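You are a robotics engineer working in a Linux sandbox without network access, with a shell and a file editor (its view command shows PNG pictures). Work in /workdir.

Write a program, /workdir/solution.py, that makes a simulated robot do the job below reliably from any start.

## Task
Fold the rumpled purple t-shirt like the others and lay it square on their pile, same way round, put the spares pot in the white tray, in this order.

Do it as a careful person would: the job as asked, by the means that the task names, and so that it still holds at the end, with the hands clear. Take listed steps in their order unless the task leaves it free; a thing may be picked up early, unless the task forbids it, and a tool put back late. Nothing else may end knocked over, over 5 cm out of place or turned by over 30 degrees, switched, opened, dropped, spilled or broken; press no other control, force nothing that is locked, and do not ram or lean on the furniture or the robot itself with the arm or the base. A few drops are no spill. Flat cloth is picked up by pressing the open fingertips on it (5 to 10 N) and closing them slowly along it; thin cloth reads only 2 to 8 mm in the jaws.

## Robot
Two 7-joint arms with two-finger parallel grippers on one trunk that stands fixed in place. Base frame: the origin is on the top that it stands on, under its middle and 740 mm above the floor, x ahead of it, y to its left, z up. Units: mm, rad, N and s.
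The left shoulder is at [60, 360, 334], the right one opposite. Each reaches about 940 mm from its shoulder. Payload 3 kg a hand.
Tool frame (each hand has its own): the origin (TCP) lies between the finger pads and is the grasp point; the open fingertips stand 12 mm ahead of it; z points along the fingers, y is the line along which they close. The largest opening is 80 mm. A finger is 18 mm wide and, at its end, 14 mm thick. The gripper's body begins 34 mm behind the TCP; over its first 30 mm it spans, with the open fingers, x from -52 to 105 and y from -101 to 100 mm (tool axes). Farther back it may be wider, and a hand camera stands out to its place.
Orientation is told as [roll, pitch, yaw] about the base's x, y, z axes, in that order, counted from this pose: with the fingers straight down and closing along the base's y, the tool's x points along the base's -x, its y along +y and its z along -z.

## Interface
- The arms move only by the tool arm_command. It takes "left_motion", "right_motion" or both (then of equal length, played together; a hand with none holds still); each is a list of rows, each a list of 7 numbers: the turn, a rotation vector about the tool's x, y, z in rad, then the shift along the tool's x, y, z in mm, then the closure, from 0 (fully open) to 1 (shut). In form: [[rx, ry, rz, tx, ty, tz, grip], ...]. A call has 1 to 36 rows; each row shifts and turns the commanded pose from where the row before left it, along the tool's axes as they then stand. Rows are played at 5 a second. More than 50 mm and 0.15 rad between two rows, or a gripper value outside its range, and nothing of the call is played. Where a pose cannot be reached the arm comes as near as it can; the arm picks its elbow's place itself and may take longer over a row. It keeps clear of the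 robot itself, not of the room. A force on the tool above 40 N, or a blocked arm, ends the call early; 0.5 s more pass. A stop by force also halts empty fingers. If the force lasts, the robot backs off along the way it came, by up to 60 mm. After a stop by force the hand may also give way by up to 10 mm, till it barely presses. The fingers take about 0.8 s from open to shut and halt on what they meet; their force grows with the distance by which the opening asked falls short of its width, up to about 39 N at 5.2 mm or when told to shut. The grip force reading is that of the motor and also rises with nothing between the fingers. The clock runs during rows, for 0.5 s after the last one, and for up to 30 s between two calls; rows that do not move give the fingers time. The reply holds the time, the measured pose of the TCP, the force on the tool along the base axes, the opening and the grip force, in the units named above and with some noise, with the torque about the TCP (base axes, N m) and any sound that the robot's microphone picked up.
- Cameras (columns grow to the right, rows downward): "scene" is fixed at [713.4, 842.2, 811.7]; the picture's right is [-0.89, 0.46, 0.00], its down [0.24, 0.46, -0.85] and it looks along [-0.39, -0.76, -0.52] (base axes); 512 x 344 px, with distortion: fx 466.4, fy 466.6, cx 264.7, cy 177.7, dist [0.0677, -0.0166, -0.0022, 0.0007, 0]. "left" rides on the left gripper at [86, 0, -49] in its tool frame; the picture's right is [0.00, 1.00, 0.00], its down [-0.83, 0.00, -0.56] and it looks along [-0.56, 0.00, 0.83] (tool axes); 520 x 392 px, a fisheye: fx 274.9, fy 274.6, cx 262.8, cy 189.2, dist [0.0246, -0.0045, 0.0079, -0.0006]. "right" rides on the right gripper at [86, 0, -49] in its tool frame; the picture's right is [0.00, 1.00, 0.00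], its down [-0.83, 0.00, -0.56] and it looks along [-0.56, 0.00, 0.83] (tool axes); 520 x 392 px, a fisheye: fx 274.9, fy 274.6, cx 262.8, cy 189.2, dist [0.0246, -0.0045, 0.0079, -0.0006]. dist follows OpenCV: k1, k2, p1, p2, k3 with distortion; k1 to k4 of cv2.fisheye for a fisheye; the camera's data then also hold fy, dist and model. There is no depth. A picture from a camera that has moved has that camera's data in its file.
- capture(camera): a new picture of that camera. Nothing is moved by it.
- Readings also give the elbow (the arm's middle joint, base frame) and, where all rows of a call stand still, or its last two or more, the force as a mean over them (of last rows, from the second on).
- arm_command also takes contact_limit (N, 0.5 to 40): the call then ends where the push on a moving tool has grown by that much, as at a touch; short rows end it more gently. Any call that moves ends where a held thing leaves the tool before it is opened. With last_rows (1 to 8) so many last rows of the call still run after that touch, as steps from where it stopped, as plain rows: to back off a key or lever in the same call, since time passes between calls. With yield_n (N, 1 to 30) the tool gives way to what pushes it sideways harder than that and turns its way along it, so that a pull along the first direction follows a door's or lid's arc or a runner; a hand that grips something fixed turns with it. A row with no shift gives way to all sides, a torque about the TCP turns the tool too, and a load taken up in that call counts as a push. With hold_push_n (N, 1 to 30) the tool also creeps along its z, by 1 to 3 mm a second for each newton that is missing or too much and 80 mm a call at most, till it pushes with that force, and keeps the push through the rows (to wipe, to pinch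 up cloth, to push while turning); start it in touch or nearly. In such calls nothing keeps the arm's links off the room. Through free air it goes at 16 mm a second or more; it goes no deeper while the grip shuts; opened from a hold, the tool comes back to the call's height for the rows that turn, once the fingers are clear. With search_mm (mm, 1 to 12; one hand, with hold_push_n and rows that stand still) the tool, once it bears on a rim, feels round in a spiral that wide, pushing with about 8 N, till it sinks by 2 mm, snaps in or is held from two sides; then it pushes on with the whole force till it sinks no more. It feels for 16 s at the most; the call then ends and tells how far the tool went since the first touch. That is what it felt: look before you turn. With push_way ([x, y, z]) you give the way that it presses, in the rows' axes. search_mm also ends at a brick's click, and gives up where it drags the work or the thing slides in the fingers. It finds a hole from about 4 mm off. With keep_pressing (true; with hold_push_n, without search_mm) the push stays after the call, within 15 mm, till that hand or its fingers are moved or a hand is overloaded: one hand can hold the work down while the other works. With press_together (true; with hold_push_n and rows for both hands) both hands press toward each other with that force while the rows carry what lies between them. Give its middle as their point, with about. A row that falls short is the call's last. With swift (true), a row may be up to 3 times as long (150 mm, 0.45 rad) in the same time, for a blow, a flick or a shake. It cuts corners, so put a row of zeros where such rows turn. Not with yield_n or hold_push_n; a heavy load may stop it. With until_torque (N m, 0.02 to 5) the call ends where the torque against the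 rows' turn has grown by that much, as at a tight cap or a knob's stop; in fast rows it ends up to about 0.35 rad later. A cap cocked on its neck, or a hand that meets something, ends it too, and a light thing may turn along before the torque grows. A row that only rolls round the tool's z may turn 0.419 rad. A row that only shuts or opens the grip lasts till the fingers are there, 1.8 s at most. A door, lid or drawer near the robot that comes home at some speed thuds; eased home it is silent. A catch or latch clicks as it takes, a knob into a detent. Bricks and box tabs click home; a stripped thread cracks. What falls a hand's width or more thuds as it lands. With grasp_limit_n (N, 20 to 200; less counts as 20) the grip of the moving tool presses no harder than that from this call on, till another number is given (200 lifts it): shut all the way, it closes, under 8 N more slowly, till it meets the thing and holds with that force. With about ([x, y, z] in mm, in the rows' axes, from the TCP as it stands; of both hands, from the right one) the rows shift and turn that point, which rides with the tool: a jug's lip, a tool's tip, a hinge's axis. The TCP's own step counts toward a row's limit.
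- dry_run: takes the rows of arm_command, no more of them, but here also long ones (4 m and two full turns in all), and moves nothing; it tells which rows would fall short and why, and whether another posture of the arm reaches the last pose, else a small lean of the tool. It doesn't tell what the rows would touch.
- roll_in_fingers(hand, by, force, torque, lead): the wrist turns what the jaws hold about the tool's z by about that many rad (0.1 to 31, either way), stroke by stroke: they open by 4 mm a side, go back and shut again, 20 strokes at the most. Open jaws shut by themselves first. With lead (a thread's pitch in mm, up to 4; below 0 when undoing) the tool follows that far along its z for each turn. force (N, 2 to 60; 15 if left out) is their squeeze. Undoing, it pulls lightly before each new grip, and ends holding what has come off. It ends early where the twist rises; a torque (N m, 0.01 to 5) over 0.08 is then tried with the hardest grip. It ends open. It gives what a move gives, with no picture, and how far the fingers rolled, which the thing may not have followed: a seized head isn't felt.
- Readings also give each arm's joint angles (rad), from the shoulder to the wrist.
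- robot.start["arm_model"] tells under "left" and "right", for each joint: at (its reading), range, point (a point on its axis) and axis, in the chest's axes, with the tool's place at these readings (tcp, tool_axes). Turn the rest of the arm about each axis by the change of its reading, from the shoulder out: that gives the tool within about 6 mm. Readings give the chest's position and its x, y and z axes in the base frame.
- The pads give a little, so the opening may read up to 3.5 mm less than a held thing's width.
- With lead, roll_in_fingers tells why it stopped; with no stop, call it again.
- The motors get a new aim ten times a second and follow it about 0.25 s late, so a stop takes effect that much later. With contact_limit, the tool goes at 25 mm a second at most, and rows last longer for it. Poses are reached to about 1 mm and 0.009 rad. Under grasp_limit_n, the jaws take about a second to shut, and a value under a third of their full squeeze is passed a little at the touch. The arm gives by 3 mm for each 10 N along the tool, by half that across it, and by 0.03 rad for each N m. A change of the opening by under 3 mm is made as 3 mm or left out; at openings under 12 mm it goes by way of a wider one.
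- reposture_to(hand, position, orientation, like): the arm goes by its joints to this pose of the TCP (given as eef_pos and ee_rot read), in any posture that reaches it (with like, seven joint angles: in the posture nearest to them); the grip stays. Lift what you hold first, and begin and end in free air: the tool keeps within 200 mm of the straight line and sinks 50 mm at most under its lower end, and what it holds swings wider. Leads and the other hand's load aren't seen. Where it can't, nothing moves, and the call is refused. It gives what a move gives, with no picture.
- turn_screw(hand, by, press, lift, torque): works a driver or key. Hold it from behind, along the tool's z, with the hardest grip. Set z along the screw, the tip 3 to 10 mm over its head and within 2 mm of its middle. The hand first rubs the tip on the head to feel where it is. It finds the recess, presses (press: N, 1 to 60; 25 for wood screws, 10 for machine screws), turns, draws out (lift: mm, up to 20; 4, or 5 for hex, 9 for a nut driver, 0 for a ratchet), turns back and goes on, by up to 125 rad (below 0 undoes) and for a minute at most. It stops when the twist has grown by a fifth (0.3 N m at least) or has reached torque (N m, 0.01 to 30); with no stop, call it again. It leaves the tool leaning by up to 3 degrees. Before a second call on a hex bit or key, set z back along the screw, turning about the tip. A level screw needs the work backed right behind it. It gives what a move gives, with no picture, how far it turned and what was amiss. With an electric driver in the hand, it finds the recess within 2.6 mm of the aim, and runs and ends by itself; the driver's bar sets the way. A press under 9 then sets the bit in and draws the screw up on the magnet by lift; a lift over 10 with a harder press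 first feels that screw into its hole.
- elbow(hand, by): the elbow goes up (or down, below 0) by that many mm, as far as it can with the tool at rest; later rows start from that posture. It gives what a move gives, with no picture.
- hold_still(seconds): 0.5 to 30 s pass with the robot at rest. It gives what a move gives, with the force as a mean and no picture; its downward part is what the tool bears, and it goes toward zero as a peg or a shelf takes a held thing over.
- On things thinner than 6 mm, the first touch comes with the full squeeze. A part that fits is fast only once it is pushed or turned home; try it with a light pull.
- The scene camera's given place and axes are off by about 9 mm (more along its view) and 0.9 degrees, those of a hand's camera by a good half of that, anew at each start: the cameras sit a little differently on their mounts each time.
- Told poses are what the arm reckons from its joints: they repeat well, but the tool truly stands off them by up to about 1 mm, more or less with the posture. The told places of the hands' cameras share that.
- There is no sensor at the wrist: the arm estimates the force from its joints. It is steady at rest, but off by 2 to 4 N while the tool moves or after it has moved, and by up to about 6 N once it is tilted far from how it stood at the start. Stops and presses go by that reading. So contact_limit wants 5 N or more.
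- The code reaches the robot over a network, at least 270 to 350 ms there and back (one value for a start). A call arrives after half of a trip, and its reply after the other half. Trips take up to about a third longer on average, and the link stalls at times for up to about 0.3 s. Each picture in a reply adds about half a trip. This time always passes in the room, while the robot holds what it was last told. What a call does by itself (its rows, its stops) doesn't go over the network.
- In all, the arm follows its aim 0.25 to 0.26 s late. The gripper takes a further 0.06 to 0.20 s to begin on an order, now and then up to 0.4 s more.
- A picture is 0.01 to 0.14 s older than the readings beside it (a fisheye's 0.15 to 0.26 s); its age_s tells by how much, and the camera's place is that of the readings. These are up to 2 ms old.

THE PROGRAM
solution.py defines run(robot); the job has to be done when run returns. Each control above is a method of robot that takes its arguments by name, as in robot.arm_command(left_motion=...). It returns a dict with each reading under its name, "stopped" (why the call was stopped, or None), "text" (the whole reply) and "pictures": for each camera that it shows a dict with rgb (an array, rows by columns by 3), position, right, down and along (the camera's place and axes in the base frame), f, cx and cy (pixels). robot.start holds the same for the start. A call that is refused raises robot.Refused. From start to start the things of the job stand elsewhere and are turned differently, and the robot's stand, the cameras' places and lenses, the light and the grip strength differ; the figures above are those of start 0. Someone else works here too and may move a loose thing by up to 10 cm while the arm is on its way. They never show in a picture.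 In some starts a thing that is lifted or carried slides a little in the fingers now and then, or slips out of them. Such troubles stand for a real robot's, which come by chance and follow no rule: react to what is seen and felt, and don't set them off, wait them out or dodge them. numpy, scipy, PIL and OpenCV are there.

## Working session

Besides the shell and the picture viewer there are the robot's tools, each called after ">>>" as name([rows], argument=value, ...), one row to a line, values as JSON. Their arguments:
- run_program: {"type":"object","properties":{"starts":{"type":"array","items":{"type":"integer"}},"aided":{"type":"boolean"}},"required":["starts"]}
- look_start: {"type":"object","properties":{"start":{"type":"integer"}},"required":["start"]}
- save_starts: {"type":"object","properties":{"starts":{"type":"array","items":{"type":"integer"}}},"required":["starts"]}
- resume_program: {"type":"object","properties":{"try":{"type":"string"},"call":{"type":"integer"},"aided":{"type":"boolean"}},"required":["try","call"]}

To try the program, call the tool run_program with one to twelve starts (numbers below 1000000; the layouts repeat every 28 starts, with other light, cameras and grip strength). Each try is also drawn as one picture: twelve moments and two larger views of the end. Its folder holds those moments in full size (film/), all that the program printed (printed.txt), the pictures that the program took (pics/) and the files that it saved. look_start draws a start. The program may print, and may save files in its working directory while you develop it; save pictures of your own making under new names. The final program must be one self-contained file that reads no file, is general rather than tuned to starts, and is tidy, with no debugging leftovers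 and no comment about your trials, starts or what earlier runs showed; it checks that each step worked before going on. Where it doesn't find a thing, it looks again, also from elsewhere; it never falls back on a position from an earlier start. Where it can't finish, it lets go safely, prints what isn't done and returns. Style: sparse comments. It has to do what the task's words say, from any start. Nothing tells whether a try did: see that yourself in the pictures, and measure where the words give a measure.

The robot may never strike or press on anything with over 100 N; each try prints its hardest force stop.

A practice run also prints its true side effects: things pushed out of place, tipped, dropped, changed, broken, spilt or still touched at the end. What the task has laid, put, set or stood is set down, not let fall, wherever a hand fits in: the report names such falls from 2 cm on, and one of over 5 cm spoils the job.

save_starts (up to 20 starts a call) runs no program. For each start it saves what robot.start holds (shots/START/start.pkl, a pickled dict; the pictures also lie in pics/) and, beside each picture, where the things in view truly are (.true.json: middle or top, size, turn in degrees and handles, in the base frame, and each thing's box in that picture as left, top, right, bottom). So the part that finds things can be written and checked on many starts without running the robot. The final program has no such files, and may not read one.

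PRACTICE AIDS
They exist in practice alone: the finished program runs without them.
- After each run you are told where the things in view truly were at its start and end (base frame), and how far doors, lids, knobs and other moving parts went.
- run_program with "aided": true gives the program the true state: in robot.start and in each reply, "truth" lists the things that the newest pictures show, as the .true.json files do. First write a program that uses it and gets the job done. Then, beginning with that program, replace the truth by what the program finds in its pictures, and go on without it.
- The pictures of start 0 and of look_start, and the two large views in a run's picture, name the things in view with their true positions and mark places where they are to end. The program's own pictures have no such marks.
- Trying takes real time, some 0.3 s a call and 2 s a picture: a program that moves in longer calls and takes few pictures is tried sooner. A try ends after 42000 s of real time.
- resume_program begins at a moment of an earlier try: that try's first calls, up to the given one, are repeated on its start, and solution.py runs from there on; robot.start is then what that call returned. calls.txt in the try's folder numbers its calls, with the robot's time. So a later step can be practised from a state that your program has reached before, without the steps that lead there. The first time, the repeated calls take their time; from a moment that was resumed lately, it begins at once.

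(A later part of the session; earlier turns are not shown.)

View /tmp/a.png

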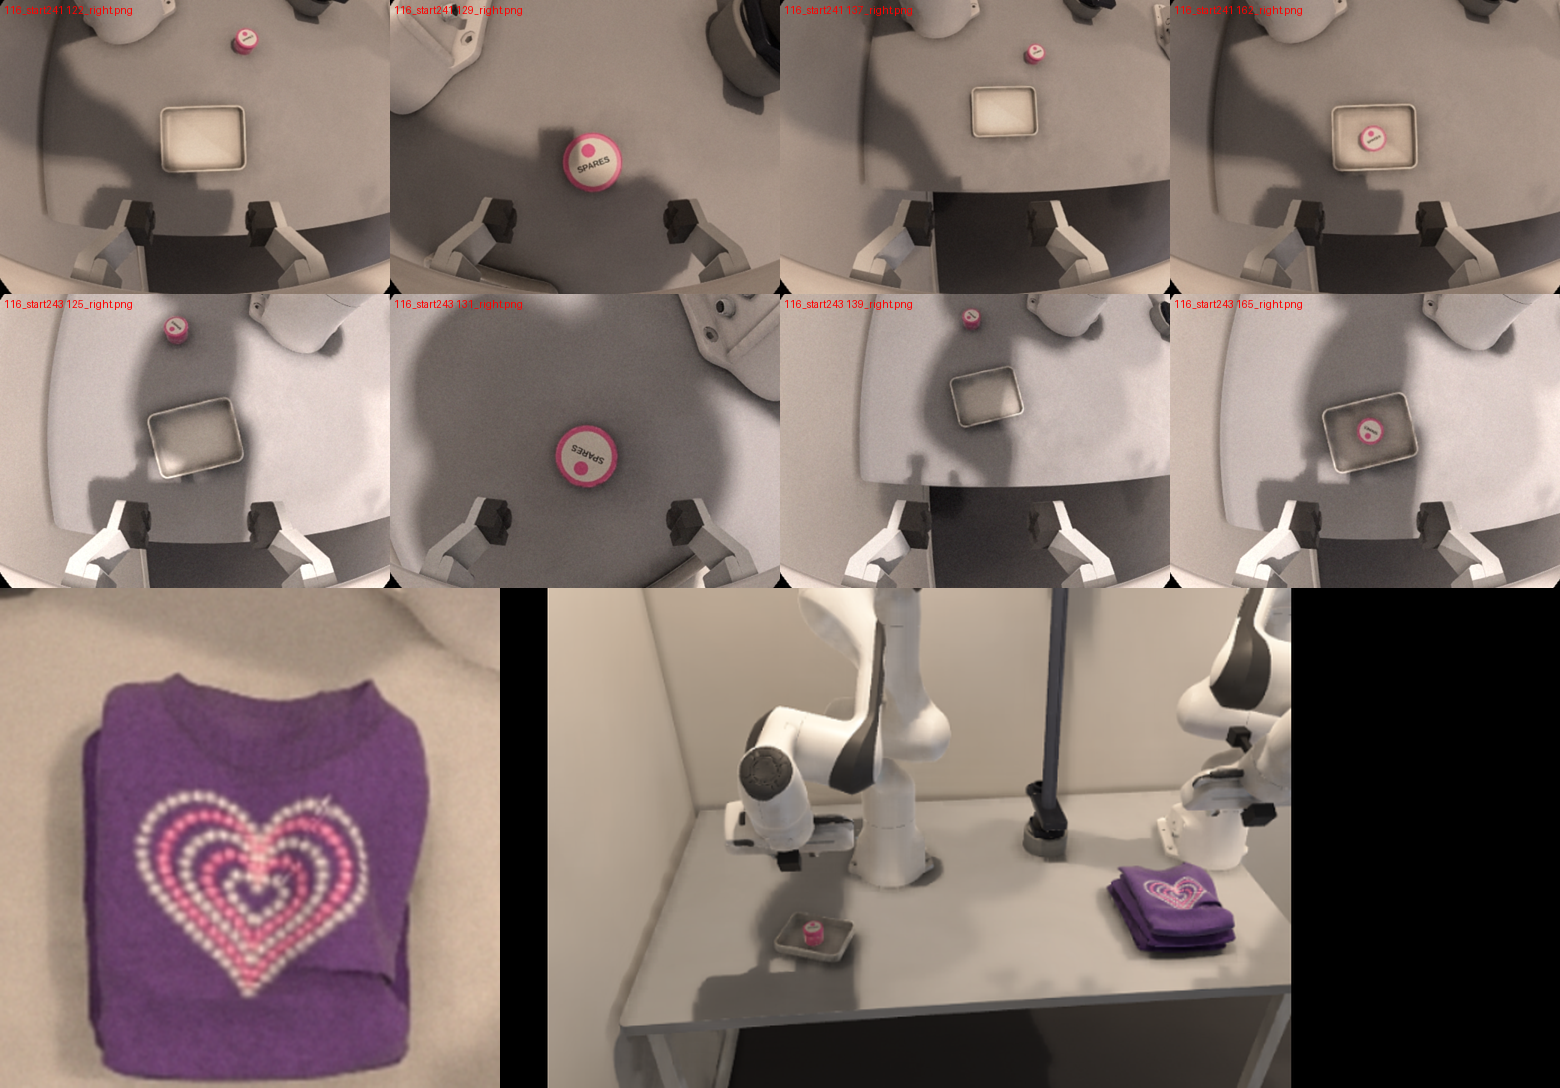

